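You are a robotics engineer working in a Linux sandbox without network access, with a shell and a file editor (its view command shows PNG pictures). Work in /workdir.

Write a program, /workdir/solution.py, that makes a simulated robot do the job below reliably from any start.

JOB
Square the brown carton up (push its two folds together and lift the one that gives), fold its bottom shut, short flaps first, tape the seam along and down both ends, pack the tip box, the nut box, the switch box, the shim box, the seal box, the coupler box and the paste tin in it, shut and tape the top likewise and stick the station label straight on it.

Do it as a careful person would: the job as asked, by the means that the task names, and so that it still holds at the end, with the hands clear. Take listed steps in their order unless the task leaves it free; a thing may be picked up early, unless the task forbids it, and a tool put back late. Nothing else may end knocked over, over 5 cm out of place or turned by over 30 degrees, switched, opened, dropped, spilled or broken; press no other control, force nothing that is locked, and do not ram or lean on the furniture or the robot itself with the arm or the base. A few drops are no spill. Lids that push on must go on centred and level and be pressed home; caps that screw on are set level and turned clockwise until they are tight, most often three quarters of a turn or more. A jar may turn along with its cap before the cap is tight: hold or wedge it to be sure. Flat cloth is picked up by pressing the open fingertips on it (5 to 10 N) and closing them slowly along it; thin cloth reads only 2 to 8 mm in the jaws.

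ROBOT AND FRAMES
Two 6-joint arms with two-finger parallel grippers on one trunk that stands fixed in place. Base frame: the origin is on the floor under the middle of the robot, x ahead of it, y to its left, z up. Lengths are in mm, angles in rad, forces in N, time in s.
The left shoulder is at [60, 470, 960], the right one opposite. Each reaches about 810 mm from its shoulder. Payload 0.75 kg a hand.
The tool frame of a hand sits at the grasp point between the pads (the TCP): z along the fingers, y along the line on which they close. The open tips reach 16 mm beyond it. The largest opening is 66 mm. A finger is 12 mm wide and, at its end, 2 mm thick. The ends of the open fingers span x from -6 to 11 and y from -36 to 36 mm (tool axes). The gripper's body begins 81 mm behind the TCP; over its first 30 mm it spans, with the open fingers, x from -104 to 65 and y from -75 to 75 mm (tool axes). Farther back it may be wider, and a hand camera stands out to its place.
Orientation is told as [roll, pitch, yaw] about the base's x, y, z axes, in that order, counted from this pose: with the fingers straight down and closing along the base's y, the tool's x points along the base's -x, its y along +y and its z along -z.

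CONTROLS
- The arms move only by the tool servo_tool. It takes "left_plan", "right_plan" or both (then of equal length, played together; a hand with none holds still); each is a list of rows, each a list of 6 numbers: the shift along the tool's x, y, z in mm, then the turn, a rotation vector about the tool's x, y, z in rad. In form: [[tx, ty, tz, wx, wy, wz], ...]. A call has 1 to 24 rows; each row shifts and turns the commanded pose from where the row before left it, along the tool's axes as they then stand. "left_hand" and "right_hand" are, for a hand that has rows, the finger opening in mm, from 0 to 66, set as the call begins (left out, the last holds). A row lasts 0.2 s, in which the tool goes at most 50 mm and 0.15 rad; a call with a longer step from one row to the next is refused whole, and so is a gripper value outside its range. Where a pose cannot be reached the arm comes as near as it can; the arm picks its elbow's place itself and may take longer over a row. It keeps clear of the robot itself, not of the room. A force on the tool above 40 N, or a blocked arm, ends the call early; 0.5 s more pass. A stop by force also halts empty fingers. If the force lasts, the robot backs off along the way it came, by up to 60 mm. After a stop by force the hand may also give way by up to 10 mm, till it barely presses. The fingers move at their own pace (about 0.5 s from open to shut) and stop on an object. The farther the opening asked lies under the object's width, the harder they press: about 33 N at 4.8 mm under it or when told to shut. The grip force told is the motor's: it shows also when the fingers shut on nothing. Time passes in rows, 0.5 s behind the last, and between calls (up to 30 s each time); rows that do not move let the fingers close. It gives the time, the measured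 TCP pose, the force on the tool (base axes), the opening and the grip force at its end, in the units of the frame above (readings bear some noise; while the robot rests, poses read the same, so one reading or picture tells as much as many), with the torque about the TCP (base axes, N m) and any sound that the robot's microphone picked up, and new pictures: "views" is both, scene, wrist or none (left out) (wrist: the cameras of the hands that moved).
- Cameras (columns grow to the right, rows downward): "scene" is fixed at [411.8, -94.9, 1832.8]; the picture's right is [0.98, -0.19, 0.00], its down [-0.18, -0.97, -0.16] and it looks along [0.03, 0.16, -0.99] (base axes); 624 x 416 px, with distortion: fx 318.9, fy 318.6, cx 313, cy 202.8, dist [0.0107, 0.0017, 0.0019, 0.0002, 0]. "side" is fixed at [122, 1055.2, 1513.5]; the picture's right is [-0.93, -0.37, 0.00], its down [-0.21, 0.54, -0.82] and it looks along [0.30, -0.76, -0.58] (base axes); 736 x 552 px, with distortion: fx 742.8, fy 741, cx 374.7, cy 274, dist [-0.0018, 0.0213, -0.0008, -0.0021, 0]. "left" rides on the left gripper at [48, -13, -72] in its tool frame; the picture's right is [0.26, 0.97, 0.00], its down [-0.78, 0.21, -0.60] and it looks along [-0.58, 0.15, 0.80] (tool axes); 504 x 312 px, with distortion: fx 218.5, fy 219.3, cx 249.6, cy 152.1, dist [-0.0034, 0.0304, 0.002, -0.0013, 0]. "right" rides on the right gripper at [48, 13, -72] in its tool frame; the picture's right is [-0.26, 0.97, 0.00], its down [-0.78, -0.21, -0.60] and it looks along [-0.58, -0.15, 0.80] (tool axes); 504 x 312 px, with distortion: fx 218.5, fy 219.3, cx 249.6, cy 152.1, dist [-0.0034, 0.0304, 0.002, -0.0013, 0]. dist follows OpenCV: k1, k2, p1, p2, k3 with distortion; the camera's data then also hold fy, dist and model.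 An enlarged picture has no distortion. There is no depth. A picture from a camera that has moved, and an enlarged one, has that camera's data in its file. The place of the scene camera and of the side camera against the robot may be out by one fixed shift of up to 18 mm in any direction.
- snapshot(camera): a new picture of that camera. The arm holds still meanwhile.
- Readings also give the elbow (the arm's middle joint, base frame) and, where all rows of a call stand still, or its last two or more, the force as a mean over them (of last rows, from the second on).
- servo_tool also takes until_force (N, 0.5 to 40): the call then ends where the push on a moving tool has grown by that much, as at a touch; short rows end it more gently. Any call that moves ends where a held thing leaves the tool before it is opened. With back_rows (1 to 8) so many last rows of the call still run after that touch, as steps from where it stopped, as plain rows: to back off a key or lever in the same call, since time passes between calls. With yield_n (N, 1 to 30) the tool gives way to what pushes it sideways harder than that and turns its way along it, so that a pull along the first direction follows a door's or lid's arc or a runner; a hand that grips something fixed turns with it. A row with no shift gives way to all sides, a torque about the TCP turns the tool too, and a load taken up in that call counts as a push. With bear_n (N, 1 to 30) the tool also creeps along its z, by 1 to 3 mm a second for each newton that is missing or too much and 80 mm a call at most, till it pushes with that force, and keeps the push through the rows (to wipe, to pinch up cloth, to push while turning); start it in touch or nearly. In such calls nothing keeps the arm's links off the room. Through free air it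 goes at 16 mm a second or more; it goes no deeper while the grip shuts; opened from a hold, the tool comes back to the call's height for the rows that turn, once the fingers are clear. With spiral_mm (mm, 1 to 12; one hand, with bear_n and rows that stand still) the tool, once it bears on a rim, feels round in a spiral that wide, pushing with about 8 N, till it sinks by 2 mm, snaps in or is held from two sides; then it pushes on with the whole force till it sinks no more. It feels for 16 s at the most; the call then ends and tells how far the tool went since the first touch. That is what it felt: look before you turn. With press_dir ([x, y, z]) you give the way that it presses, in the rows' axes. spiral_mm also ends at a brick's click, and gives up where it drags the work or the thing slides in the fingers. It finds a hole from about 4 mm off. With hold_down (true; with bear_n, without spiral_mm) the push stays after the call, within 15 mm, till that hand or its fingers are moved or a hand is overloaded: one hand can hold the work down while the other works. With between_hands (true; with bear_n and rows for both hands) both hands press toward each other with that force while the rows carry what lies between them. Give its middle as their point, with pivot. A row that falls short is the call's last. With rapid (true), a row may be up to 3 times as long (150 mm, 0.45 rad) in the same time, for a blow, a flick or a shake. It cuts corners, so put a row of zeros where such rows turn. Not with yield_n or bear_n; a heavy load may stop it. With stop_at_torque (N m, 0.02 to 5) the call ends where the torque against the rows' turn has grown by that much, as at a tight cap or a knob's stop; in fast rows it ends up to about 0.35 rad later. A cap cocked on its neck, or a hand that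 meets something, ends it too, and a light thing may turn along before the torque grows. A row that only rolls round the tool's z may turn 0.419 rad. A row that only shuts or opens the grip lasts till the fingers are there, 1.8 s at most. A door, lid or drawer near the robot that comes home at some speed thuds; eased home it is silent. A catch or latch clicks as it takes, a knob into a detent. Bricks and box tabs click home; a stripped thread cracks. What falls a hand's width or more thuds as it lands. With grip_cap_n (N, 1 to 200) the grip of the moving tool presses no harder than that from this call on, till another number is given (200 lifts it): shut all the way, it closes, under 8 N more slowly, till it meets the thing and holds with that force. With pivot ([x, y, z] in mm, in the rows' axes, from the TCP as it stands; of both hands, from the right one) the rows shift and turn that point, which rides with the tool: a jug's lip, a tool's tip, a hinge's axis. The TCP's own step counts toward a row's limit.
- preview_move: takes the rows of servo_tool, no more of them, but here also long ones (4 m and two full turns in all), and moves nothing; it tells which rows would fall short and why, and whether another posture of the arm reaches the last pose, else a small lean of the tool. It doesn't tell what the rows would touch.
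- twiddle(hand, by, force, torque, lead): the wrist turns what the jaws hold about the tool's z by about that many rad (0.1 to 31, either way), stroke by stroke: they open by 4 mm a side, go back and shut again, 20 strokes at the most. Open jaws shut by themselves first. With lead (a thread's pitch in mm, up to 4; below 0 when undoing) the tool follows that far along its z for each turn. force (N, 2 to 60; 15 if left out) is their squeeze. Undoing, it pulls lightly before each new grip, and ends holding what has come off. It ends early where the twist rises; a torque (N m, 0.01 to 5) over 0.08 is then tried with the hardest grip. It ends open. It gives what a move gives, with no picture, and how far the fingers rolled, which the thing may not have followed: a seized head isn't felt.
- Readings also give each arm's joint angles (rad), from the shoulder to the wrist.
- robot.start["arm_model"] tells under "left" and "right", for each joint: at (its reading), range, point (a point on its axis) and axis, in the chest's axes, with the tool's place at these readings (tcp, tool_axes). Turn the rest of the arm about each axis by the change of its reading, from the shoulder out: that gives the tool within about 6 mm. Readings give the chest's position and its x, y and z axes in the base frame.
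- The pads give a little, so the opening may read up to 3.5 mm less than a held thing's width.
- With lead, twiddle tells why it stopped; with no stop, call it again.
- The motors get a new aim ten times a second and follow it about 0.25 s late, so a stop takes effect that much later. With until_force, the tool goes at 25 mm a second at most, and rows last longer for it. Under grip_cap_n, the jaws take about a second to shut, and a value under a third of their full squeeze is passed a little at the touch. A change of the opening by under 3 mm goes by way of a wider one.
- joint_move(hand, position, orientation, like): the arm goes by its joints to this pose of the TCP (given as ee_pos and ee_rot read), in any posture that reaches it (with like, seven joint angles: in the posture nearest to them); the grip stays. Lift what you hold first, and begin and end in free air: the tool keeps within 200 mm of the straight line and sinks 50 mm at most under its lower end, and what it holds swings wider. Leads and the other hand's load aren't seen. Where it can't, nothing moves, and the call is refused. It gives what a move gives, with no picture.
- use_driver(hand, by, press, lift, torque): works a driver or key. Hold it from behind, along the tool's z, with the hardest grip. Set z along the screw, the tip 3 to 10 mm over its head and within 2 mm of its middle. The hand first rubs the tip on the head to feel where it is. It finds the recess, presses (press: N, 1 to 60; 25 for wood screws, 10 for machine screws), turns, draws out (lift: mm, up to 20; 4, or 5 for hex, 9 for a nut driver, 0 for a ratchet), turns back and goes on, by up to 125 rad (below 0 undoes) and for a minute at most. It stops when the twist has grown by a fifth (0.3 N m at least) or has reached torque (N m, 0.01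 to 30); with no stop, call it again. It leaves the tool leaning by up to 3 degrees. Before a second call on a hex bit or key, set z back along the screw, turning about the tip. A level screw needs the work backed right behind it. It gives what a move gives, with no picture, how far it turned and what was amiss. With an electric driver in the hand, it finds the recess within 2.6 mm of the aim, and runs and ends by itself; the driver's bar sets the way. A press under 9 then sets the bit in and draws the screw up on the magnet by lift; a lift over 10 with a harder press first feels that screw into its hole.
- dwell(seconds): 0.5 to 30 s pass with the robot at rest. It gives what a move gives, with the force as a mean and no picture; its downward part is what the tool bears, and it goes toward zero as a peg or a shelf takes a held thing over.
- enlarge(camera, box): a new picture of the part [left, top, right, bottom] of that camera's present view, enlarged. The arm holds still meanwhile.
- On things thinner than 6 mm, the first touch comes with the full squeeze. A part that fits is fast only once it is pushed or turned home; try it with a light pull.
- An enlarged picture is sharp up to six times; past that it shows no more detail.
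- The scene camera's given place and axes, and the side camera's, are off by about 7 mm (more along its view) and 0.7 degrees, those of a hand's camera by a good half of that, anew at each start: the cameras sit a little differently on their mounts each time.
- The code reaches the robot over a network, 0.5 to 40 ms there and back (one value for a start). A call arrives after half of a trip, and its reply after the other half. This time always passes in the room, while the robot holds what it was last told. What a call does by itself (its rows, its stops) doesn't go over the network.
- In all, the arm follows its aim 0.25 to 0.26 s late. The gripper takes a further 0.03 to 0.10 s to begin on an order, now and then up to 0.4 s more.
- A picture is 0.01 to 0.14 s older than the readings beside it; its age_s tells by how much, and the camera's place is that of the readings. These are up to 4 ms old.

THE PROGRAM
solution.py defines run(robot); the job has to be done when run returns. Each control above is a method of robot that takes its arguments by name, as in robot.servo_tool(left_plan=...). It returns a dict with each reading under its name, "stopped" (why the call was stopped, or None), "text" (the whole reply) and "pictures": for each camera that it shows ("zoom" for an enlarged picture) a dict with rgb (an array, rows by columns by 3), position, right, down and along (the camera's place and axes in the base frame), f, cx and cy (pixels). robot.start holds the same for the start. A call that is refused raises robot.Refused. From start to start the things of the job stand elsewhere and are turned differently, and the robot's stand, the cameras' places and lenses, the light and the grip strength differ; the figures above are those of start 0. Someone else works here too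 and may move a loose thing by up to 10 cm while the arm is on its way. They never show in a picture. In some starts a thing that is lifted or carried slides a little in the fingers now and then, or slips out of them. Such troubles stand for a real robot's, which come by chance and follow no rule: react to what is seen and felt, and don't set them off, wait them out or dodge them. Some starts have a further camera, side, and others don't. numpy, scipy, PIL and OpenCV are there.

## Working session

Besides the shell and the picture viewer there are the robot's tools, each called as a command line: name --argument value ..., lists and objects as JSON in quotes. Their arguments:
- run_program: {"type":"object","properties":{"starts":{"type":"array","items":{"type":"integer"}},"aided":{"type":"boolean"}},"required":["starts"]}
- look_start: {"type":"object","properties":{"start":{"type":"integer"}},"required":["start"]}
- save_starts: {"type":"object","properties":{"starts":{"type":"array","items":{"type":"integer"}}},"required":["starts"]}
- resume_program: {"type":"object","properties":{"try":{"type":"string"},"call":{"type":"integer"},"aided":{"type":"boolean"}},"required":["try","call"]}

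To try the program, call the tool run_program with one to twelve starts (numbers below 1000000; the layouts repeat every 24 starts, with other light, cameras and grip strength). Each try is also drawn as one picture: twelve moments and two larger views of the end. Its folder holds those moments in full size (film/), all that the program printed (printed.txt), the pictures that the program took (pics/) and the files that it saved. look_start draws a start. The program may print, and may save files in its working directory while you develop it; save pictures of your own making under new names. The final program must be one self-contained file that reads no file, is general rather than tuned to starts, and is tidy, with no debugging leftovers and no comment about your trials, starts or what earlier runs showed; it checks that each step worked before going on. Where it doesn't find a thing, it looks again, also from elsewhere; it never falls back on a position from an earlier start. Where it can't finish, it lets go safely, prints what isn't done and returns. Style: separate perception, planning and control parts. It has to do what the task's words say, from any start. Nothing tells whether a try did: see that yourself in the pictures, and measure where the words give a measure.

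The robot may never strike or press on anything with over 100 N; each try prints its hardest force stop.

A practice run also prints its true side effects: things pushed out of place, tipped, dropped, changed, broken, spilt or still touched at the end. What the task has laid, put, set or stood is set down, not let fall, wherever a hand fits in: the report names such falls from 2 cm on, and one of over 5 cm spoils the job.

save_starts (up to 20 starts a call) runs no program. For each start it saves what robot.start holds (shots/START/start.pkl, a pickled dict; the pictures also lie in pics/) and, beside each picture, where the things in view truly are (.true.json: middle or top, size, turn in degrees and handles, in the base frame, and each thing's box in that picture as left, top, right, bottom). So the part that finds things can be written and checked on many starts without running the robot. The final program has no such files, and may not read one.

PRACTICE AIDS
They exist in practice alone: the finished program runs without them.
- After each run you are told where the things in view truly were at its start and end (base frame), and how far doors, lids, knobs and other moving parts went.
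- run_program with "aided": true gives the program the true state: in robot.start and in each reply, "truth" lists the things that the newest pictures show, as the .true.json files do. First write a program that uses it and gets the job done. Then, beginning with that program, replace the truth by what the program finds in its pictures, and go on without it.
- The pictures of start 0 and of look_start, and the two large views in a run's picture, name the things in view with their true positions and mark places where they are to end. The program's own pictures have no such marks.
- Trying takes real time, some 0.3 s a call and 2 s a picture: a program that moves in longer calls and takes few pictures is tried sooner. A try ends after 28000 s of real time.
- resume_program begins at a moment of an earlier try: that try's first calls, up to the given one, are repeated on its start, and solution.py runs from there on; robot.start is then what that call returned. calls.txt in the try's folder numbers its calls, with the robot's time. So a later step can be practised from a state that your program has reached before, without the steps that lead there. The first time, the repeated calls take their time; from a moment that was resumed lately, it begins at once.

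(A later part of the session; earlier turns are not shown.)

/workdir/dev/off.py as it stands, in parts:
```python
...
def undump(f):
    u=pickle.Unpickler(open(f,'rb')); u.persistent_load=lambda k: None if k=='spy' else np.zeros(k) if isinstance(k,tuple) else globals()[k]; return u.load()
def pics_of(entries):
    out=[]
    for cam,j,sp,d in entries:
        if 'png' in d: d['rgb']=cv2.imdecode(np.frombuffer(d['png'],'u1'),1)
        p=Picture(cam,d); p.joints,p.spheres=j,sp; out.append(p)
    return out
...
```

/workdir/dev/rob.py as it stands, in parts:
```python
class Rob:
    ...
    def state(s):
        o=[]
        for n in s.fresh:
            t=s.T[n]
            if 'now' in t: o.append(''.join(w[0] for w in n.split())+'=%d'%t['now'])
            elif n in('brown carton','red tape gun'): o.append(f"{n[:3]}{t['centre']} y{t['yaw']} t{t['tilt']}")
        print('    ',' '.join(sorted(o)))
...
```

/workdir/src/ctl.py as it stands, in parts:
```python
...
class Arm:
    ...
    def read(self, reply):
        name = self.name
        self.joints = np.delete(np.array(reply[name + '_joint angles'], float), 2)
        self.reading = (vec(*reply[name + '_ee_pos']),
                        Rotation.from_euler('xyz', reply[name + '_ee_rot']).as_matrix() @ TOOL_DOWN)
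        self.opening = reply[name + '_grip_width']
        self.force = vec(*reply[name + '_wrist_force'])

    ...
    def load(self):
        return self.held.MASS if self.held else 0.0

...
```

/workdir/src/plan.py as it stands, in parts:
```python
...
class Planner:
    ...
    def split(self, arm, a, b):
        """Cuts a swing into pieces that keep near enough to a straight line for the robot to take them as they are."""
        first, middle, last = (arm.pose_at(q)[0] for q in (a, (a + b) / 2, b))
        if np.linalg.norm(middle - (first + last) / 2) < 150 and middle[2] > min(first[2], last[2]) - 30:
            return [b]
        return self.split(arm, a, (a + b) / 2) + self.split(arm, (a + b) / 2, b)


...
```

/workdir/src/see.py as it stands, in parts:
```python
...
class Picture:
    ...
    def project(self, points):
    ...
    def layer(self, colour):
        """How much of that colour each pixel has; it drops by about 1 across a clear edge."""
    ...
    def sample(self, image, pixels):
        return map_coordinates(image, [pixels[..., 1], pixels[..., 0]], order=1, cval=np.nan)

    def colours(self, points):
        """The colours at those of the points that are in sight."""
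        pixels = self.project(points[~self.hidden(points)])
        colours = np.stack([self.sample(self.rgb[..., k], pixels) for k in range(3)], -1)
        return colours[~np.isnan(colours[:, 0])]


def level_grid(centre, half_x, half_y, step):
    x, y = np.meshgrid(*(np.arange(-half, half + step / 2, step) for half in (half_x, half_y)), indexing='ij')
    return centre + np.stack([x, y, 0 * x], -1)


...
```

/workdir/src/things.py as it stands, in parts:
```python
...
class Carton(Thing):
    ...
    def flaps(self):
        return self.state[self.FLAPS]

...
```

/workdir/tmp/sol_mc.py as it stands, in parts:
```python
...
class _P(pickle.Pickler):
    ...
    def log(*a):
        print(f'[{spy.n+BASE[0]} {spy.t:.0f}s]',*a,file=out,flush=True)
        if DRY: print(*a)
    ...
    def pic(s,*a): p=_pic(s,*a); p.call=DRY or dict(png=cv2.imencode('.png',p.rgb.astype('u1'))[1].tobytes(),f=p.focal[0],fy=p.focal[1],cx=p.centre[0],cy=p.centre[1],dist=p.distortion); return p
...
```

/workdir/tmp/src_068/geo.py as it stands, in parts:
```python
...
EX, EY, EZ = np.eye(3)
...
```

```bash
cd /workdir && python3 - <<'E'
import pickle,numpy as np
L=pickle.load(open('runs/072_start27/log.pkl','rb'))
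for i in [0,*range(258,272),*range(612,628)]:
    e=L[i]
    g=[t for t in e.get('truth',[]) if 'gun' in t['name']]
    print(i,e['t'],e['right_ee_pos'],e['right_grip_width'],e.get('heard'),e['right_wrist_force'],[{k:v for k,v in t.items() if k not in('name','box','boxes','size')} for t in g])
E
ls runs/072_start27/pics | tail -8; ./vv 2 runs/072_start27/pics/68[34]_zoom.png
```

```text
0 0.0 [286.6, 22.8, 948.6] 65.9 None [-0.8, -0.6, -0.2] []
258 415.3 [348.3, -11.2, 1163.3] 22.3 snap [7.1, 14.3, 4.2] [{'centre': [371.0, -18.0, 1113.0], 'yaw': -28.0, 'tilt': 91, 'foot_top_z': [951.0, 1275.0], 'handles': [[343.0, -2.0, 1203.0]]}]
259 419.3 [576.7, -156.8, 1077.5] 22.3 None [-0.8, 0.2, -0.2] [{'centre': [596.0, -161.0, 1022.0], 'yaw': -20.0, 'tilt': 90, 'foot_top_z': [866.0, 1179.0], 'handles': [[577.0, -151.0, 1115.0]]}]
260 421.6 [577.4, -157.8, 1076.4] 22.3 None [-1.8, -0.4, -1.7] [{'centre': [597.0, -162.0, 1021.0], 'yaw': -20.0, 'tilt': 90, 'foot_top_z': [865.0, 1177.0], 'handles': [[578.0, -152.0, 1114.0]]}]
261 423.6 [577.4, -157.8, 1075.4] 22.3 None [-1.5, -0.3, -1.8] [{'centre': [597.0, -162.0, 1021.0], 'yaw': -21.0, 'tilt': 90, 'foot_top_z': [864.0, 1177.0], 'handles': [[578.0, -152.0, 1113.0]]}]
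262 424.6 [577.4, -157.9, 1075.1] 22.3 None [-1.5, -0.2, -2.6] [{'centre': [597.0, -162.0, 1020.0], 'yaw': -22.0, 'tilt': 90, 'foot_top_z': [864.0, 1176.0], 'handles': [[578.0, -152.0, 1113.0]]}]
263 428.1 [485.4, -304.9, 1037.1] 22.0 None [14.2, 6.0, -1.4] [{'centre': [506.0, -328.0, 983.0], 'yaw': -82.0, 'tilt': 58, 'foot_top_z': [836.0, 1130.0], 'handles': [[482.0, -282.0, 1063.0]]}]
264 431.5 [470.4, -320.8, 1037.1] 22.0 None [10.1, 3.8, -2.6] [{'centre': [501.0, -314.0, 983.0], 'yaw': -24.0, 'tilt': 58, 'foot_top_z': [834.0, 1131.0], 'handles': [[450.0, -310.0, 1063.0]]}]
265 435.1 [592.3, -414.6, 972.0] 22.0 None [0.8, 0.1, 0.0] [{'centre': [648.0, -432.0, 961.0], 'yaw': -37.0, 'tilt': 8, 'foot_top_z': [916.0, 1006.0], 'handles': [[563.0, -390.0, 968.0]]}]
266 438.6 [564.8, -300.9, 841.7] 22.0 None [0.3, 1.0, -0.9] [{'centre': [612.0, -273.0, 825.0], 'yaw': 5.0, 'tilt': 8, 'foot_top_z': [773.0, 876.0], 'handles': [[522.0, -299.0, 838.0]]}]
267 440.4 [552.2, -301.3, 800.1] 21.6 None [-4.0, -2.3, 1.7] [{'centre': [600.0, -275.0, 784.0], 'yaw': 5.0, 'tilt': 7, 'foot_top_z': [736.0, 832.0], 'handles': [[509.0, -301.0, 795.0]]}]
268 441.6 [552.9, -301.2, 792.4] 21.6 None [-6.1, -1.9, 3.9] [{'centre': [600.0, -275.0, 778.0], 'yaw': 6.0, 'tilt': 4, 'foot_top_z': [737.0, 820.0], 'handles': [[509.0, -301.0, 785.0]]}]
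269 443.1 [551.4, -301.4, 779.5] 21.6 None [-6.7, -2.7, 7.2] [{'centre': [599.0, -275.0, 769.0], 'yaw': 6.0, 'tilt': 0, 'foot_top_z': [740.0, 798.0], 'handles': [[508.0, -302.0, 769.0]]}]
270 444.5 [550.8, -301.7, 777.3] 49.7 None [-5.5, -2.7, 3.3] [{'centre': [599.0, -275.0, 769.0], 'yaw': 6.0, 'tilt': 0, 'foot_top_z': [740.0, 798.0], 'handles': [[508.0, -302.0, 769.0]]}]
271 446.3 [566.7, -300.6, 845.8] 49.7 None [-0.2, 1.9, -5.5] [{'centre': [599.0, -275.0, 769.0], 'yaw': 6.0, 'tilt': 0, 'foot_top_z': [740.0, 798.0], 'handles': [[508.0, -302.0, 769.0]]}]
612 1001.5 [586.4, -183.4, 991.1] 21.6 None [-9.1, -4.4, -4.5] [{'centre': [608.0, -190.0, 943.0], 'yaw': -19.0, 'tilt': 91, 'foot_top_z': [784.0, 1103.0], 'handles': [[585.0, -177.0, 1035.0]]}]
613 1003.6 [586.7, -183.2, 991.1] 21.6 None [-7.2, -2.9, -4.2] [{'centre': [608.0, -190.0, 943.0], 'yaw': -19.0, 'tilt': 91, 'foot_top_z': [784.0, 1103.0], 'handles': [[585.0, -177.0, 1035.0]]}]
614 1004.7 [586.8, -183.3, 991.1] 21.6 None [-6.5, -2.8, -3.6] [{'centre': [608.0, -190.0, 943.0], 'yaw': -19.0, 'tilt': 91, 'foot_top_z': [784.0, 1103.0], 'handles': [[585.0, -177.0, 1035.0]]}]
615 1008.3 [490.5, -298.4, 1036.5] 21.6 None [11.2, 4.5, -2.1] [{'centre': [512.0, -318.0, 989.0], 'yaw': -79.0, 'tilt': 56, 'foot_top_z': [843.0, 1134.0], 'handles': [[485.0, -271.0, 1067.0]]}]
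616 1011.7 [474.6, -313.8, 1036.5] 21.6 None [13.6, 4.1, -2.5] [{'centre': [503.0, -306.0, 988.0], 'yaw': -23.0, 'tilt': 57, 'foot_top_z': [841.0, 1134.0], 'handles': [[450.0, -302.0, 1067.0]]}]
617 1015.5 [600.2, -411.3, 964.7] 21.6 None [-0.2, -0.4, -1.2] [{'centre': [651.0, -424.0, 956.0], 'yaw': -35.0, 'tilt': 7, 'foot_top_z': [917.0, 995.0], 'handles': [[565.0, -383.0, 960.0]]}]
618 1019.5 [576.6, -300.0, 847.8] 0.0 None [0.6, 0.1, 0.6] [{'centre': [616.0, -343.0, 786.0], 'yaw': 7.0, 'tilt': 90, 'foot_top_z': [706.0, 865.0], 'handles': [[526.0, -355.0, 758.0]]}]
619 1020.2 [576.6, -300.0, 847.8] 0.0 None [-0.6, -0.3, 1.0] [{'centre': [616.0, -343.0, 786.0], 'yaw': 7.0, 'tilt': 90, 'foot_top_z': [706.0, 865.0], 'handles': [[526.0, -355.0, 758.0]]}]
620 1021.0 [576.6, -300.0, 847.8] 0.0 None [0.2, 0.3, 1.1] [{'centre': [616.0, -343.0, 786.0], 'yaw': 7.0, 'tilt': 90, 'foot_top_z': [706.0, 865.0], 'handles': [[526.0, -355.0, 758.0]]}]
621 1021.7 [576.6, -300.1, 847.8] 0.0 None [-0.3, -0.1, -0.1] [{'centre': [616.0, -343.0, 786.0], 'yaw': 7.0, 'tilt': 90, 'foot_top_z': [706.0, 865.0], 'handles': [[526.0, -355.0, 758.0]]}]
622 1022.5 [576.6, -300.1, 847.8] 0.0 None [0.7, -0.3, 0.9] [{'centre': [616.0, -343.0, 786.0], 'yaw': 7.0, 'tilt': 90, 'foot_top_z': [706.0, 865.0], 'handles': [[526.0, -355.0, 758.0]]}]
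623 1023.2 [576.6, -300.1, 847.8] 0.0 None [0.6, 0.4, 0.7] [{'centre': [616.0, -343.0, 786.0], 'yaw': 7.0, 'tilt': 90, 'foot_top_z': [706.0, 865.0], 'handles': [[526.0, -355.0, 758.0]]}]
624 1024.0 [576.6, -300.1, 847.8] 0.0 None [0.6, 0.5, 0.3] [{'centre': [616.0, -343.0, 786.0], 'yaw': 7.0, 'tilt': 90, 'foot_top_z': [706.0, 865.0], 'handles': [[526.0, -355.0, 758.0]]}]
625 1024.7 [576.6, -300.1, 847.8] 0.0 None [0.3, 0.8, 0.8] [{'centre': [616.0, -343.0, 786.0], 'yaw': 7.0, 'tilt': 90, 'foot_top_z': [706.0, 865.0], 'handles': [[526.0, -355.0, 758.0]]}]
627_zoom.json
627_zoom.png
632_zoom.json
632_zoom.png
683_zoom.json
683_zoom.png
684_zoom.json
684_zoom.pngTraceback (most recent call last):
  File "<stdin>", line 6, in <module>
KeyError: 't'
```

View /workdir/tmp/a.png

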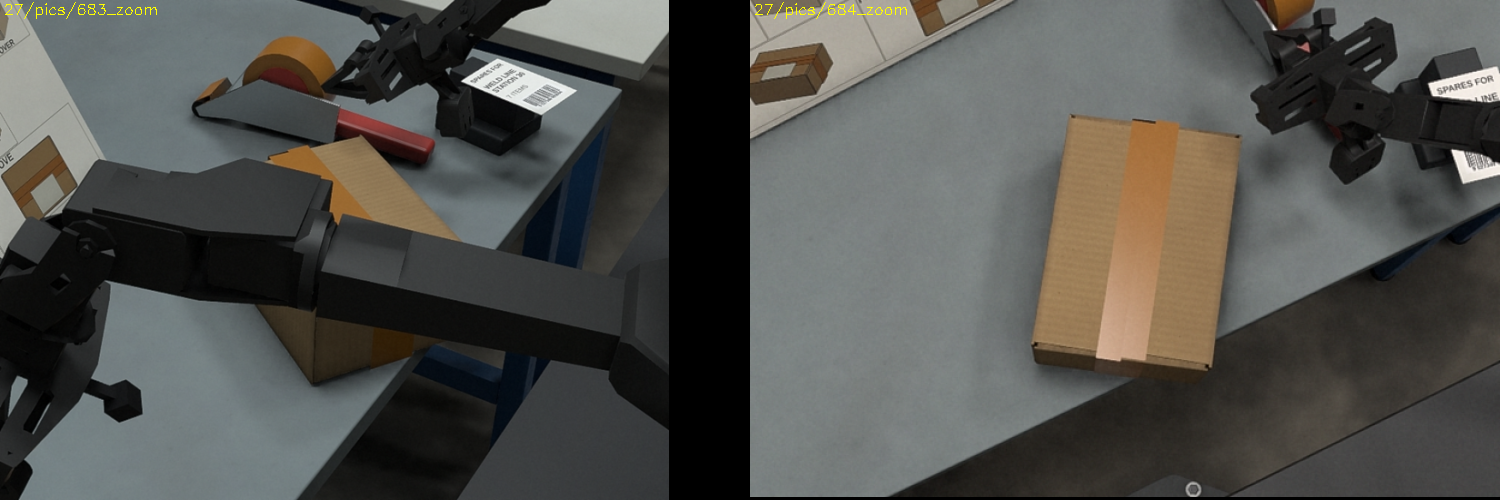

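```bash
cd /workdir && cat src/see.py; sed -n '/^class Carton/,/^def /p' src/things.py
```

```text
# ---------------------------------------------------------------------------
# Perception
# ---------------------------------------------------------------------------

# Hues against the table's grey: red minus blue, and green minus the mean of both, over their sum.
HUES = {'brown': (0.18, 0.0), 'orange': (0.33, -0.04), 'yellow': (0.3, 0.08), 'red': (0.33, -0.15),
        'blue': (-0.25, -0.04), 'green': (-0.01, 0.16), 'pale': (0.045, 0.0)}


class Camera:
    """A camera's place on its mount, and what is measured of its errors."""

    def __init__(self, name, data, arm=None):
        self.name, self.arm, self.data = name, arm, data
        axes = Rotation.from_matrix(np.column_stack([data['right'], data['down'], data['along']])).as_matrix()
        self.mount = vec(*data['position']), axes
        if arm:
            self.mount = compose(inverse(arm.pose), self.mount)
        self.error = np.zeros(6)    # shift (mm) and turn (rad) in its own axes
        self.grey = None            # how it sees the table

    def pose(self, joints=None):
        pose = compose(self.mount, (self.error[:3], rot_exp(self.error[3:])))
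        return compose(self.arm.pose_at(self.arm.joints if joints is None else joints), pose) if self.arm else pose


class Picture:
    """A picture, with where it was taken from and where the arms were."""

    def __init__(self, camera, data, arms=()):
        self.camera, self.rgb = camera, np.asarray(data['rgb'], np.float32)
        self.joints = camera.arm and camera.arm.joints
        self.focal, self.centre = vec(data['f'], data.get('fy', data['f'])), vec(data['cx'], data['cy'])
        self.distortion = data.get('dist', np.zeros(5))
        self.spheres = [arm_spheres(arm, arm.joints) for arm in arms]
        self.layers = {}

    @property
    def eye(self):
        return self.camera.pose(self.joints)[0]

    def project(self, points):
        place, axes = self.camera.pose(self.joints)
        local = (points - place) @ axes
        x, y = np.moveaxis(local[..., :2] / np.maximum(local[..., 2:], 1), -1, 0).clip(-2, 2)
        k1, k2, p1, p2, _ = self.distortion
        r2 = x * x + y * y
        gain = 1 + k1 * r2 + k2 * r2 * r2 + 2 * p1 * y + 2 * p2 * x
        return np.stack([x * gain + p2 * r2, y * gain + p1 * r2], -1) * self.focal + self.centre

    def hidden(self, points, margin=4.0):
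        """Which of the points an arm hides."""
        eye = self.eye
        rays, result = points - eye, np.zeros(len(points), bool)
        for centres, radii in self.spheres:
            depth = unit(rays) @ (centres - eye).T
            off = ((centres - eye) ** 2).sum(1) - depth ** 2
            result |= ((off < (radii + margin) ** 2) & (depth > 25 + radii)
                       & (depth < np.linalg.norm(rays, axis=1)[:, None] + radii)).any(1)
        return result

    def layer(self, colour):
        """How much of that colour each pixel has; it drops by about 1 across a clear edge."""
        if self.camera.grey is None:
            self.camera.grey = table_grey([self])
        if colour not in self.layers:
            red, green, blue = np.moveaxis(cv2.GaussianBlur(self.rgb, (0, 0), 0.7) / self.camera.grey, -1, 0)
            if colour == 'white':
                layer = np.log(np.minimum(np.minimum(red, green), blue) + 0.1) / 0.35
            elif colour == 'dark':
                layer = -np.log(np.maximum(np.maximum(red, green), blue) + 0.1) / 0.35
            else:
                hue = (red - blue + 1j * (green - (red + blue) / 2)) / (red + green + blue + 0.15)
                hue /= complex(*HUES[colour])
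                layer = (np.minimum(hue.real, 2.3 - hue.real).clip(0, 1)
                         - 2.5 * np.maximum(np.abs(hue.imag) - 0.015 / np.hypot(*HUES[colour]), 0)).clip(0, 1)
            self.layers[colour] = layer.astype(np.float32)
        return self.layers[colour]

    def sample(self, image, pixels):
        return map_coordinates(image, [pixels[..., 1], pixels[..., 0]], order=1, cval=np.nan)

    def colours(self, points):
        """The colours at those of the points that are in sight."""
        pixels = self.project(points[~self.hidden(points)])
        colours = np.stack([self.sample(self.rgb[..., k], pixels) for k in range(3)], -1)
        return colours[~np.isnan(colours[:, 0])]


def level_grid(centre, half_x, half_y, step):
    x, y = np.meshgrid(*(np.arange(-half, half + step / 2, step) for half in (half_x, half_y)), indexing='ij')
    return centre + np.stack([x, y, 0 * x], -1)


def table_grey(pictures):
    """The colour of the table in these pictures."""
    spots = level_grid(vec(500, 0, TABLE), 170, 540, 15).reshape(-1, 3)
    colours = np.vstack([vec(150, 150, 150), *(picture.colours(spots) for picture in pictures)])
    return np.median(colours[(np.ptp(colours, axis=1) < 0.25 * colours.mean(1)) & (colours.mean(1) > 60)], axis=0)


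Edges = namedtuple('Edges', 'parts points pixels across tried')


def find_edges(picture, blocks, marks, reach):
    """Looks across each mark, so many pixels to both sides, for the place where its colour ends."""
    places = blocks.world(marks.parts, marks.points)
    pixels = picture.project(places)
    along = picture.project(places + np.cross(unit(places - picture.eye), marks.normals)) - pixels
    across = unit(along[:, ::-1] * (1, -1) + 1e-9)
    width = int(2 * max(2.5, reach / 4))
    offsets = np.arange(-2 * reach - width, 2 * reach + width + 1) / 2
    profile = picture.sample(picture.layer(marks.colour), pixels[:, None] + across[:, None] * offsets[:, None])
    kernel = np.sign(np.arange(width, -width - 1, -1)) / width
    drops = np.nan_to_num(np.lib.stride_tricks.sliding_window_view(profile, len(kernel), axis=1) @ kernel, nan=-1)
    offsets = offsets[width:-width]
    best = (drops - 0.15 * np.abs(offsets) / reach).argmax(1)
    peak = drops[np.arange(len(best)), best]
    weights = np.maximum(drops - 0.7 * peak[:, None], 0) * (np.abs(offsets - offsets[best, None]) <= width / 3)
    shift = (weights * offsets).sum(1) / (weights.sum(1) + 1e-9) - 0.25
    tried = ~picture.hidden(places) & (drops[:, len(offsets) // 2] != -1)
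    found = tried & (peak > 0.3)
    return Edges(marks.parts[found], marks.points[found], (pixels + across * shift[:, None])[found], across[found],
                 tried.sum())


def adjust(thing, pictures, unknowns, reaches):
    """Fits the unknowns, pairs of an array and its spreads, so that the thing's marks meet the pictures' edges.

    Gives the share of the marks in sight that then lie on an edge, and their number.
    """
    starts = [values.copy() for values, _ in unknowns]
    free = [np.flatnonzero(spreads) for _, spreads in unknowns]

    def misses(steps):
        for (values, spreads), start, index, part in zip(unknowns, starts, free,
                                                         np.split(steps, np.cumsum([len(i) for i in free]))):
            values[index] = start[index] + part * np.asarray(spreads)[index]
        blocks = Blocks(thing.blocks())
        return np.concatenate([((picture.project(blocks.world(e.parts, e.points)) - e.pixels) * e.across).sum(1)
                               for picture, e in edges])

    steps = np.zeros(sum(map(len, free)))
    for reach in reaches:
        edges = [(picture, find_edges(picture, Blocks(thing.blocks()), marks, reach))
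                 for picture in pictures for marks in thing.marks(picture.eye)]
        miss, scale = misses(steps), max(1.0, reach / 4)
        slopes = np.array([misses(steps + probe) - miss for probe in np.eye(len(steps)) * 0.01]).T / 0.01
        change = np.zeros(len(steps))
        for soft in (3, 2, 1, 1, 1, 1):
            weights = 1 / (scale ** 2 + ((miss + slopes @ change) / soft) ** 2)
            change = -np.linalg.solve(slopes.T * weights @ slopes + np.eye(len(steps)),
                                      slopes.T @ (weights * miss) + steps)
        steps += change
        miss = misses(steps)
    met = (np.abs(miss) < 2).sum()
    return met / max(1, sum(e.tried for _, e in edges)), met


def search(thing, picture, span, taken=()):
    """Moves a thing, by up to span along x and y, and turns it to where its marks fit the picture best."""
    eye, start, yaws, step, layouts = picture.eye, thing.state.copy(), thing.YAWS, thing.GRID, []
    for yaw in yaws:
        thing.state[2] = start[2] + yaw
        blocks = Blocks(thing.blocks())
        layouts.append([(marks.colour, blocks.world(*marks[:2]) + marks.normals * step * vec(-1.2, 1.2)[:, None, None])
                        for marks in thing.marks(eye)])
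    centre = vec(*start[:2], layouts[0][0][1][..., 2].mean())
    layouts = [[(colour, np.rint((eye + (p - eye) * (centre[2] - eye[2]) / (p - eye)[..., 2:] - centre)[..., :2]
                                 / step).astype(int)) for colour, p in layout] for layout in layouts]
    pad, half = max(np.abs(cells).max() for layout in layouts for _, cells in layout), span // step
    pixels = picture.project(level_grid(centre, (half + pad) * step, (half + pad) * step, step))
    views = {colour: picture.sample(picture.layer(colour), pixels) for colour, _ in layouts[0]}
    scores = np.zeros((len(yaws), 2 * half + 1, 2 * half + 1), np.float32)
    for score, layout in zip(scores, layouts):
        pairs = [(colour, pair + pad) for colour, cells in layout for pair in cells.swapaxes(0, 1)]
        pairs = pairs[::len(pairs) // 80 + 1]
        for colour, pair in pairs:
            inner, outer = (views[colour][i:i + score.shape[0], j:j + score.shape[1]] for i, j in pair)
            score += np.nan_to_num(inner - outer).clip(-0.3, 1) / len(pairs)
    places = level_grid(centre, half * step, half * step, step)[..., :2]
    scores -= 0.05 * (np.linalg.norm(places - start[:2], axis=2) / span + np.abs(yaws)[:, None, None] / 60)
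    for other in taken:
        scores[:, np.linalg.norm(places - other.state[:2], axis=2) < 35] = -1
    turned, i, j = np.unravel_index(scores.argmax(), scores.shape)
    thing.state[:3] = *places[i, j], start[2] + yaws[turned]


def table_edge(picture):
    """The x of the table's near edge."""
    grid = level_grid(vec(300, 0, TABLE), 130, 480, 2)[:, ::6]
    light = picture.sample(picture.layer('white'), picture.project(grid)).clip(-1.2, 0)
    return grid[2 + np.nan_to_num(light[4:] - light[:-4]).mean(1).argmax(), 0, 0]


class Eyes:
    """Takes pictures and finds the things in them."""

    def __init__(self, rig):
        self.rig = rig
        self.cameras = {name: Camera(name, rig.robot.start['pictures'][name], rig.arms.get(name))
                        for name in ('scene', *HANDS)}

    def picture(self, name, centre=None, radius=None):
        """A new picture: enlarged round a place, where that is given and in view."""
        camera, robot = self.cameras[name], self.rig.robot
        if centre is not None:
            whole = Picture(camera, camera.data)
            size = whole.focal * radius / max((centre - whole.eye) @ camera.pose()[1][:, 2], 1)
            box = (whole.project(centre) + [-size, size]).clip(0, whole.rgb.shape[1::-1]).astype(int)
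            if np.ptp(box, axis=0).min() > 30:
                data = robot.enlarge(camera=name, box=box.ravel().tolist())['pictures']['zoom']
                return Picture(camera, data, self.rig.arms.values())
        return Picture(camera, robot.snapshot(camera=name)['pictures'][name], self.rig.arms.values())

    def locate(self, thing, cameras=('scene',), span=110, taken=()):
        """Looks for a thing round where it is thought to be, and updates it if it is seen."""
        pictures = [self.picture(name, thing.middle, thing.VIEW + span - 110) for name in cameras]
        best, needed = None, 0.6
        for guess in [copy.deepcopy(thing)] + thing.variants() * thing.upset:
            search(guess, pictures[0], span, taken)
            views = pictures.copy()
            if np.linalg.norm(guess.state[:2] - thing.state[:2]) > 50:
                views[0] = self.picture(cameras[0], guess.middle, guess.VIEW)
            share, count = adjust(guess, views, [(guess.state, guess.spreads)], guess.REACHES)
            if share > needed and count >= 15:
                best, needed = guess, share + 0.03
        if best:
            vars(thing).update(vars(best), upset=False)
        return bool(best)

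    def sees_into(self, carton):
        """Whether the carton's top shows the shade of an open mouth rather than an evenly lit side."""
        place, axes = carton.pose
        spots = level_grid(EZ * (carton.TOP + carton.FLAP), 100, 65, 5).reshape(-1, 3)
        red = self.picture('scene', carton.middle, carton.VIEW).colours(place + spots @ axes.T)[:, 0]
        return len(red) < len(spots) / 2 or np.percentile(red, 10) < 0.86 * np.percentile(red, 60)

    def measure_hold(self, gun):
        """Measures, from the other hand, how the tape gun sits in the jaws."""
        before, picture = gun.hold.copy(), self.picture('left', gun.blocks()[0][0], 130)
        picture.spheres = []
        share, count = adjust(gun, [picture], [(gun.hold, (8, 0, 4, 5))], (30, 20, 12, 6, 4, 3))
        if share < 0.3 or count < 15:
            gun.hold[:] = before
        gun.arm.take(gun)

    def calibrate(self, carton, pictures):
        """Measures the errors of the arms and the cameras from many pictures of the flat carton."""
        errors = [(self.cameras['scene'].error, (6, 6, 10, 0.01, 0.01, 0.01))]
        for name, arm in self.rig.arms.items():
            camera = self.cameras[name]
            camera.grey = table_grey([picture for picture in pictures if picture.camera is camera])
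            errors += [(arm.zero, np.radians([1.5, 0.8, 0.8, 3, 1.5, 3])), (arm.base, (3, 3, 3)),
                       (camera.error, (3, 3, 7, 0.007, 0.007, 0.007))]
        if adjust(carton, pictures, [(carton.state, (20, 20, 3)), *errors], (40, 30, 20, 12, 6, 3, 3))[0] > 0.7:
            return True
        for values, _ in errors:
            values[:] = 0
        return False


class Carton(Thing):
    """The carton. Its frame sits in its middle: x along the long walls, z along the tube.

    Its state is x, y, yaw, the angle between its walls, its roll about x,
    and how far the four upper flaps are folded in.
    """

    VIEW, GRID, REACHES = 270, 5, (20, 12, 6, 4, 3)
    LENGTH, WIDTH, THICK, FLAP = 240.0, 170.0, 3.5, 86.0
    HINGE = (50.5, 47.0, 50.5, 47.0)
    END, TOP, FLOOR = LENGTH / 2 + THICK, HINGE[FAR] + THICK / 2, HINGE[HEAD] - THICK / 2
    SKEW, ROLL, FLAPS = 3, 4, slice(5, 9)

    def __init__(self):
        super().__init__('carton', 420, 20, 90)
        self.state = np.append(self.state, [2, 90, 0, 0, 0, 0])
        self.lower = np.zeros(4)

    @property
    def flaps(self):
        return self.state[self.FLAPS]

    @property
    def home(self):
        axes = turn(EZ, self.state[2]) @ turn(EX, self.state[self.ROLL])
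        return vec(*self.state[:2], self.rest_height(axes)), axes

    @property
    def spreads(self):
        flaps = 10 * (self.flaps % 90 > 0)
        return vec(*super().spreads, *vec(4, 0, *flaps) * (self.state[self.SKEW] > 2))

    def rest_height(self, axes):
        """The height of its middle when it rests on the table with these axes."""
        return TABLE + max(np.abs(axes[2] @ frame) @ half - axes[2] @ centre for centre, frame, half in self.shape())

    def wall(self, side):
        """A wall's middle and axes (along it, outward, along the tube) in the carton's frame."""
        across = heading(180 - self.state[self.SKEW])
        middle, along = ((-across * self.WIDTH / 2, -EX), (EX * self.LENGTH / 2, -across),
                         (across * self.WIDTH / 2, EX), (-EX * self.LENGTH / 2, across))[side]
        axes = np.array([[along[0], -along[1], 0], [along[1], along[0], 0], [0, 0, 1]])
        return middle + axes[:, 1] * self.THICK / 2, axes

    def hinge(self, side, angle, end=1):
        """The middle of a flap's hinge and the flap's axes (along the hinge, outward, toward its free edge)."""
        middle, axes = self.wall(side)
        c, s = cosd(angle), sind(angle)
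        return middle + EZ * end * self.HINGE[side], axes @ np.array([[end, 0, 0], [0, c, -s], [0, end * s, end * c]])

    def shape(self):
        blocks = []
        for side in range(4):
            half = (self.LENGTH, self.WIDTH)[side % 2] / 2
            blocks.append((*self.wall(side), vec(half + 0.8, self.THICK / 2, self.HINGE[side])))
            for end, angle in ((1, self.flaps[side]), (-1, self.lower[side])):
                place, axes = self.hinge(side, angle, end)
                blocks.append((place + axes[:, 2] * self.FLAP / 2, axes, vec(half - 3, self.THICK / 2, self.FLAP / 2)))
        return blocks

    def marks(self, eye):
        return [Blocks(self.blocks()).outline(eye, 'brown')]

    def variants(self):
        others = [copy.deepcopy(self) for _ in range(5) if self.state[self.ROLL] and not self.flaps.any()]
        for other, skew in zip(others, (2, 20, 42, 65, 90)):
            other.state[self.SKEW] = skew
        return others

    def folded(self, *flaps):
        """A copy with the upper flaps at these angles."""
        other = copy.deepcopy(self)
        other.flaps[:] = flaps
        return other

    def holds(self, thing):
        """Whether a thing lies within its walls."""
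        return np.all(np.abs(compose(inverse(self.pose), thing.pose)[0][:2]) < (self.LENGTH / 2, self.WIDTH / 2))

    def let_go(self):
        """Takes note that flaps which are neither held nor taped spring back."""
        if self.flaps.min() < 90:
            self.flaps[:] -= (self.flaps > (60, 85, 60, 85)) * vec(35, 12, 35, 12)

    def rest_at(self, x, y, yaw, roll):
        """Takes note of a new pose; once it is upside down, its ends change names."""
        self.state[[0, 1, 2, self.ROLL]] = x, y, yaw, roll % 180
        if abs(roll) == 180:
            mirror = [NEAR, HEAD, FAR, TAIL]
            self.state[self.SKEW] = 180 - self.state[self.SKEW]
            self.flaps[:], self.lower = self.lower[mirror], self.flaps[mirror]

    def tip_back(self):
        """Takes note that it has not come upright but lies on its side, a quarter turn short."""
        self.rest_at(*self.state[:3], 180)
        self.state[self.ROLL] = 90


@functools.cache
def hand_spheres(sign, opening):
```

```bash
cd /workdir && cat dev/main.py; cat dev/off.py; cat tmp/mouth.py
```

```text
# ---- dev harness
import io,base64,zlib,time,traceback
class _P(pickle.Pickler):
    def persistent_id(s,o):
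        if isinstance(o,Spy): return 'spy'
        if isinstance(o,(type,type(unit))) and globals().get(o.__name__) is o and not o.__module__.startswith(('scipy','numpy','collections')): return o.__name__
        if isinstance(o,np.ndarray) and o.size>100000: return o.shape
def dump(job):
    b=io.BytesIO(); _P(b).dump(job); return b.getvalue()
def undump(b,spy):
    u=pickle.Unpickler(io.BytesIO(b)); u.persistent_load=lambda k: spy if k=='spy' else np.zeros(k) if isinstance(k,tuple) else globals()[k]; return u.load()
def true_state(thing,truth,T):
    if isinstance(thing,Carton):
        k=true_carton(truth)
        if not k: return None
        c,R,a,ang,_=k; names='flbr'; e='t'
        if R[:,2]@thing.pose[1][:,2]<0: R=R*V(1,-1,-1); a=180-a; names='blfr'; e='b'
        return V(*c[:2],thing.state[2]+wrap(azimuth(R[:,0])-thing.state[2]),a,np.degrees(np.arctan2(R[2,1],R[2,2])),*[ang.get(n+e,np.nan) for n in names])
    t=T.get(thing.name) or T.get('red '+thing.name)
    if not t: return None
    if isinstance(thing,Gun): return V(*(V(*t['centre'])-turn(EZ,t['yaw'])@V(-142.2,52.8,0))[:2],t['yaw'])
    return V(*t['centre'][:2],thing.state[2]+wrap(t['yaw']-thing.state[2],90)*(thing.name!='paste tin'))
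def why(arm,p,grasp,stages,options,scenes,partner=None,opening=None,like=None,touching=True):
    T=p.track; S=np.minimum(T-arm.LOW,arm.HIGH-T); D=np.abs(np.diff(T,axis=0)); pl=np.array([arm.pose_at(q)[0] for q in T]); R=[]
    for i,(st,B) in enumerate(zip(stages,scenes if isinstance(scenes,list) else itertools.repeat(scenes))):
        P=p.way(*st); q=arm.nearest(P,T[np.linalg.norm(pl-P[0],axis=1).argmin()]); c,r=arm_spheres(arm,q,opening); d=(B.distance(c)-r)[FINGERTIPS:-4]; k=Planner.clearance(arm,q,B,partner,opening,True)
        R.append((round(k),i,f'sph{d.argmin()+FINGERTIPS}@{c[d.argmin()+FINGERTIPS].round()}' if d.min()<=k else 'self' if Planner.clearance(arm,q,B,None,opening,True)<=k else 'other'))
    return f'slack {S.min():.2f} q{S.argmin()%6+1}@{S.argmin()//6}/{len(T)} step {D.max():.2f} room {min(R)}'
def run(robot):
    spy=Spy(robot); DRY='DRY' in globals(); out=open('dev.txt','w'); t00=time.time()
    def log(*a):
        print(f'[{spy.n+BASE[0]} {spy.t:.0f}s]',*a,file=out,flush=True)
        if DRY: print(*a)
    _pr=print
    def pr(*a,**k):
        _pr(*a,**k)
        if 'file' not in k and not DRY: _pr(f'[{spy.n+BASE[0]}] PRINT',*a,file=out,flush=True)
    globals()['print']=pr; globals()['log']=spy.say=log; BASE=[0]; first=0
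    _adj=adjust; last={}
    def adj(*a): last['q']=_adj(*a); last['a']=a; return last['q']
    globals()['adjust']=adj; _loc=Eyes.locate
    def loc(s,thing,*a,**k):
        if DRY: return robot.locate(thing)
        before=copy.deepcopy(thing); ok=_loc(s,thing,*a,**k); tr=true_state(thing,spy.truth,spy.T); L=last['a']
        log('see',thing.name,ok,'%.2f %d'%last['q'],thing.state,'ERR',None if tr is None else thing.state-tr)
        open(f'see{spy.n+BASE[0]:03d}.pkl','wb').write(dump((before,a,k,tr,[(p.camera,p.joints,p.spheres,p.call) for p in L[1]]))); return ok
    _mh=Eyes.measure_hold
    def mh(s,gun):
        if DRY: return True
        h0=gun.hold.copy(); ok=_mh(s,gun); h=compose(inverse(true_gun(spy.T['red tape gun'],gun.arm.pose)),gun.arm.pose)
        log('hold',ok,'%.2f %d'%last['q'],gun.hold,'true',h[0]+h[1][:,2]*16,'%.1f'%np.degrees(np.arcsin(-h[1][2,2])),'roller err',compose(h,inverse(gun.grip))[0])
        open(f'hold{spy.n+BASE[0]:03d}.pkl','wb').write(dump((gun,h0,h,[(p.camera,p.joints,p.spheres,p.call) for p in last['a'][1]]))); return ok
    Eyes.measure_hold=mh
    Eyes.locate=loc; _pic=Eyes.picture
    def pic(s,*a): p=_pic(s,*a); p.call=DRY or dict(png=cv2.imencode('.png',p.rgb.astype('u1'))[1].tobytes(),f=p.focal[0],fy=p.focal[1],cx=p.centre[0],cy=p.centre[1],dist=p.distortion); return p
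    Eyes.picture=pic; _ch=Planner.choose
    def ch(s,arm,*a,**k):
        t=time.process_time(); p=_ch(s,arm,*a,**k); log('plan',arm.name,'%.2f'%p.score,p.way and (p.way.func.__name__,p.way.keywords,p.track[0]),'%.1fs'%(time.process_time()-t),p.way and why(arm,p,*a,**k)); return p
    Planner.choose=ch; _go=Rig.move
    def mv(s,left=None,right=None,*a,**k):
        try: _go(s,left,right,*a,**k)
        finally:
            if not DRY and 'onmove' in globals(): onmove(job,spy,left,right)
            if not DRY: log('  mv',*[f'{A.name[0]} {A.tip.round()} give {A.give.round()} F {A.force.round()} g{A.opening:.0f}' for A,p in((s.left,left),(s.right,right)) if p is not None],'C',np.round(true_state(job.carton,spy.truth,spy.T) if true_carton(spy.truth) else 0))
            if not DRY and s.right.held is job.gun and right is not None and true_carton(spy.truth) and any('gun' in t['name'] for t in spy.truth):
                G=true_gun(spy.T['red tape gun'],s.right.pose); h=compose(inverse(G),s.right.pose); log('     ',gunrep(G,*true_carton(spy.truth)[:2]),'hold',h[0]+h[1][:,2]*16,'%.1f'%np.degrees(np.arcsin(-h[1][2,2])),'Fw %.1f'%s.right.side_force)
    Rig.move=mv; _sw=Rig.glide
    def sw(s,arm,q):
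        q0=arm.joints
        try: _sw(s,arm,q)
        finally: log('  glide',arm.name,q0,q,arm.joints-q)
    Rig.glide=sw; _ca=Job.carry
    def ca(s,*a,**k): log('carry',np.round(a),k); return _ca(s,*a,**k)
    Job.carry=ca; _lp=Job.peel_label
    def lp(s): _lp(s); log('pair','%.2f'%s.laying.score,list(s.laying.way.keywords.values()))
    Job.peel_label=lp; _dr=Job.drag
    def dr(s,a,o,t,g): log('pair','DRAG',t.name,(g.state-t.state)[:3]); _dr(s,a,o,t,g)
    Job.drag=dr
    if STATES:
        f=spy.snapshot(camera='scene')['pictures']['scene']['position']; key=min(STATES,key=lambda k:np.abs(V(*k)-f).sum())
        first,BASE[0],b=STATES[key]; job=undump(zlib.decompress(base64.b64decode(b)),spy); job.rig.note(spy.start)
        for A in (job.left,job.right): A.__dict__={**Arm(A.name).__dict__,**A.__dict__}
        job.planner.__dict__={**Planner([]).__dict__,**job.planner.__dict__}
        job.gun.__dict__={**Gun().__dict__,**job.gun.__dict__}
        _E=Eyes; globals()['Eyes']=lambda r:None; job.__dict__={**Job(spy).__dict__,**job.__dict__}; globals()['Eyes']=_E
        if 'upgrade' in globals(): upgrade(job)
    else: job=Job(spy)
    if DRY: robot.attach(job,globals())
    try:
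        for i,(name,step) in list(enumerate(job.steps()))[first:LAST]:
            if 'experiment' in globals() and STATES: experiment(job,spy); break
            log('STEP',i,name); job.attempt(name,step) if RETRY else step()
            if not DRY:
                if 'after' in globals(): after(name,job,spy)
                spy.dwell(seconds=0.5); pickle.dump((tuple(map(float,job.eyes.cameras['scene'].mount[0])),i+1,spy.n+BASE[0],dump(job)),open(f'state{i+1}.pkl','wb'))
                if i==0: [log('cal',a.name,np.degrees(a.zero),a.base,job.eyes.cameras[a.name].error*V(1,1,1,57,57,57),job.edge) for a in (job.left,job.right)]
        print('OK t=%.0f real=%.0f'%(spy.t,time.time()-t00))
    except Exception as e:
        log(traceback.format_exc()); print('FAIL',i,name,repr(e)[:150],'line',[f'{f.name}:{f.lineno}' for f in traceback.extract_tb(e.__traceback__)][1:4],'call',spy.n+BASE[0])
    if not DRY:
        for cam in ('side','scene'):
            try: spy.zoom(job.carton.pose[0],260,cam)
            except Exception: pass
        spy.save()
# offline helpers
import json,glob,time,sys,os
exec(''.join(open(f).read() for f in('src/geo.py','src/ctl.py','src/things.py','src/see.py','src/plan.py','src/job.py','dev/dbg.py','dev/truth.py') if os.path.exists(f)))
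def load(f):
    p=json.load(open(f+'.json')); p['rgb']=cv2.imread(f+'.png')[:,:,::-1].copy(); return p
def draw(pic,things,im=None,s=1):
    im=cv2.resize(pic.rgb[...,::-1].astype('u1'),None,fx=s,fy=s) if im is None else im
    for t in things:
        B=Blocks(t.blocks())
        for m in t.marks(pic.eye):
            X=B.world(*m[:2])
            for p,h in zip(pic.project(X),pic.hidden(X)): cv2.circle(im,tuple(np.rint((p+.5)*s-.5).astype(int).tolist()),1 if s>1 else 0,(255,0,255) if h else (0,255,0) if m.colour!='shade' else (255,255,0),-1)
    return im
def mont(ims,cols=3,W=1500):
    h=max(i.shape[0] for i in ims); w=max(i.shape[1] for i in ims); M=np.zeros((-(-len(ims)//cols)*h,cols*w,3),'u1')
    for k,i in enumerate(ims): M[k//cols*h:k//cols*h+i.shape[0],k%cols*w:k%cols*w+i.shape[1]]=i
    if M.shape[1]>W: M=cv2.resize(M,None,fx=W/M.shape[1],fy=W/M.shape[1],interpolation=cv2.INTER_AREA)
    cv2.imwrite('tmp/a.png',M)
import io
def undump(f):
    u=pickle.Unpickler(open(f,'rb')); u.persistent_load=lambda k: None if k=='spy' else np.zeros(k) if isinstance(k,tuple) else globals()[k]; return u.load()
def pics_of(entries):
    out=[]
    for cam,j,sp,d in entries:
        if 'png' in d: d['rgb']=cv2.imdecode(np.frombuffer(d['png'],'u1'),1)
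        p=Picture(cam,d); p.joints,p.spheres=j,sp; out.append(p)
    return out
if os.path.exists('tmp/a.png'): os.remove('tmp/a.png')
exec(open('dev/off.py').read())
import re
np.set_printoptions(precision=2,suppress=True,linewidth=200)
def stat(pic,c):
    place,axes=c.pose
    top=max(b[0][2]+np.abs(b[1][2])@b[2] for b in c.blocks())
    g=level_grid(vec(0,0,0),100,65,5).reshape(-1,3)@turn(EZ,c.state[2]).T+vec(*place[:2],top)
    col=pic.colours(g); L=np.log(col[:,0]+5); p=np.percentile(L,[10,50,90]); return '%.2f %.2f'%(p[1]-p[0],p[2]-p[0])
for f in sorted(glob.glob('runs/06[2-7]_start*/dev.txt')):
    t=open(f).read(); d=os.path.dirname(f); out=[]
    for st in ('STEP 2 ','STEP 10 '):
        if st not in t: continue
        s=t.split(st)[1].split('STEP')[0]
        for n,stt in re.findall(r"\[(\d+) \d+s\] see carton True \S+ \d+ \[([^\]]*)\]",s):
            try: before,a,k,tr,en=undump(f'{d}/see{int(n):03d}.pkl')
            except Exception as e: continue
            before.state[:]=np.array(stt.split(),float); out.append(stat(pics_of(en)[0],before))
    print(d[5:],' | '.join(out))
```

```bash
cd /workdir && cat > tmp/mouth2.py <<'E'
exec(open('dev/off.py').read())
import re
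np.set_printoptions(precision=2,suppress=True,linewidth=200)
def stat(pic,c):
    place,axes=c.pose
    g=place+level_grid(EZ*(c.TOP+c.FLAP),100,65,5).reshape(-1,3)@axes.T
    r0=pic.colours(g)[:,0]
    b=pic.sample(pic.layer('brown'),pic.project(g))>0.5
    r=pic.colours(g[b])[:,0]
    return np.percentile(r0,10)/np.percentile(r0,60),np.percentile(r,10)/np.percentile(r,60),len(r)/len(g)
U=[]
for f in sorted(glob.glob('runs/06[2-7]_start*/dev.txt')+glob.glob('runs/07*_start*/dev.txt')):
    t=open(f).read(); d=os.path.dirname(f); out=[]
    for st in ('STEP 2 ','STEP 10 '):
        if st not in t: continue
        s=t.split(st)[1].split('STEP')[0]
        for k,(n,ok,stt) in enumerate(re.findall(r"\[(\d+) \d+s\] see carton (\w+) \S+ \d+ \[([^\]]*)\]",s)):
            if k==0: continue
            try: before,a,kk,tr,en=undump(f'{d}/see{int(n):03d}.pkl')
            except Exception as e: continue
            before.state[:]=np.array(stt.split(),float)
            if before.state[4]!=0 or tr is None or en[0][0].name!='scene' or before.flaps.any(): continue
            v=stat(pics_of(en)[0],before)
            if abs(tr[4])>30: print(d,st,n,ok,'roll %.0f'%tr[4],np.array(v))
            else: U.append(v)
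U=np.array(U); print(len(U)); print(np.sort(U,0)[[0,1,2,len(U)//2,-3,-2,-1]])
E
python3 tmp/mouth2.py
```

```text
runs/072_start2 STEP 10  305 False roll 90 [0.76 0.96 0.85]
runs/072_start2 STEP 10  307 False roll 90 [0.76 0.96 0.85]
runs/072_start7 STEP 10  295 False roll 90 [0.79 0.96 0.87]
runs/072_start7 STEP 10  297 False roll 90 [0.79 0.97 0.87]
runs/072_start9 STEP 2  119 False roll 90 [0.93 0.95 0.98]
83
[[0.33 0.34 0.26]
 [0.34 0.34 0.28]
 [0.34 0.34 0.29]
 [0.43 0.65 0.74]
 [0.71 0.79 1.  ]
 [0.75 0.81 1.  ]
 [0.76 0.81 1.  ]]
```

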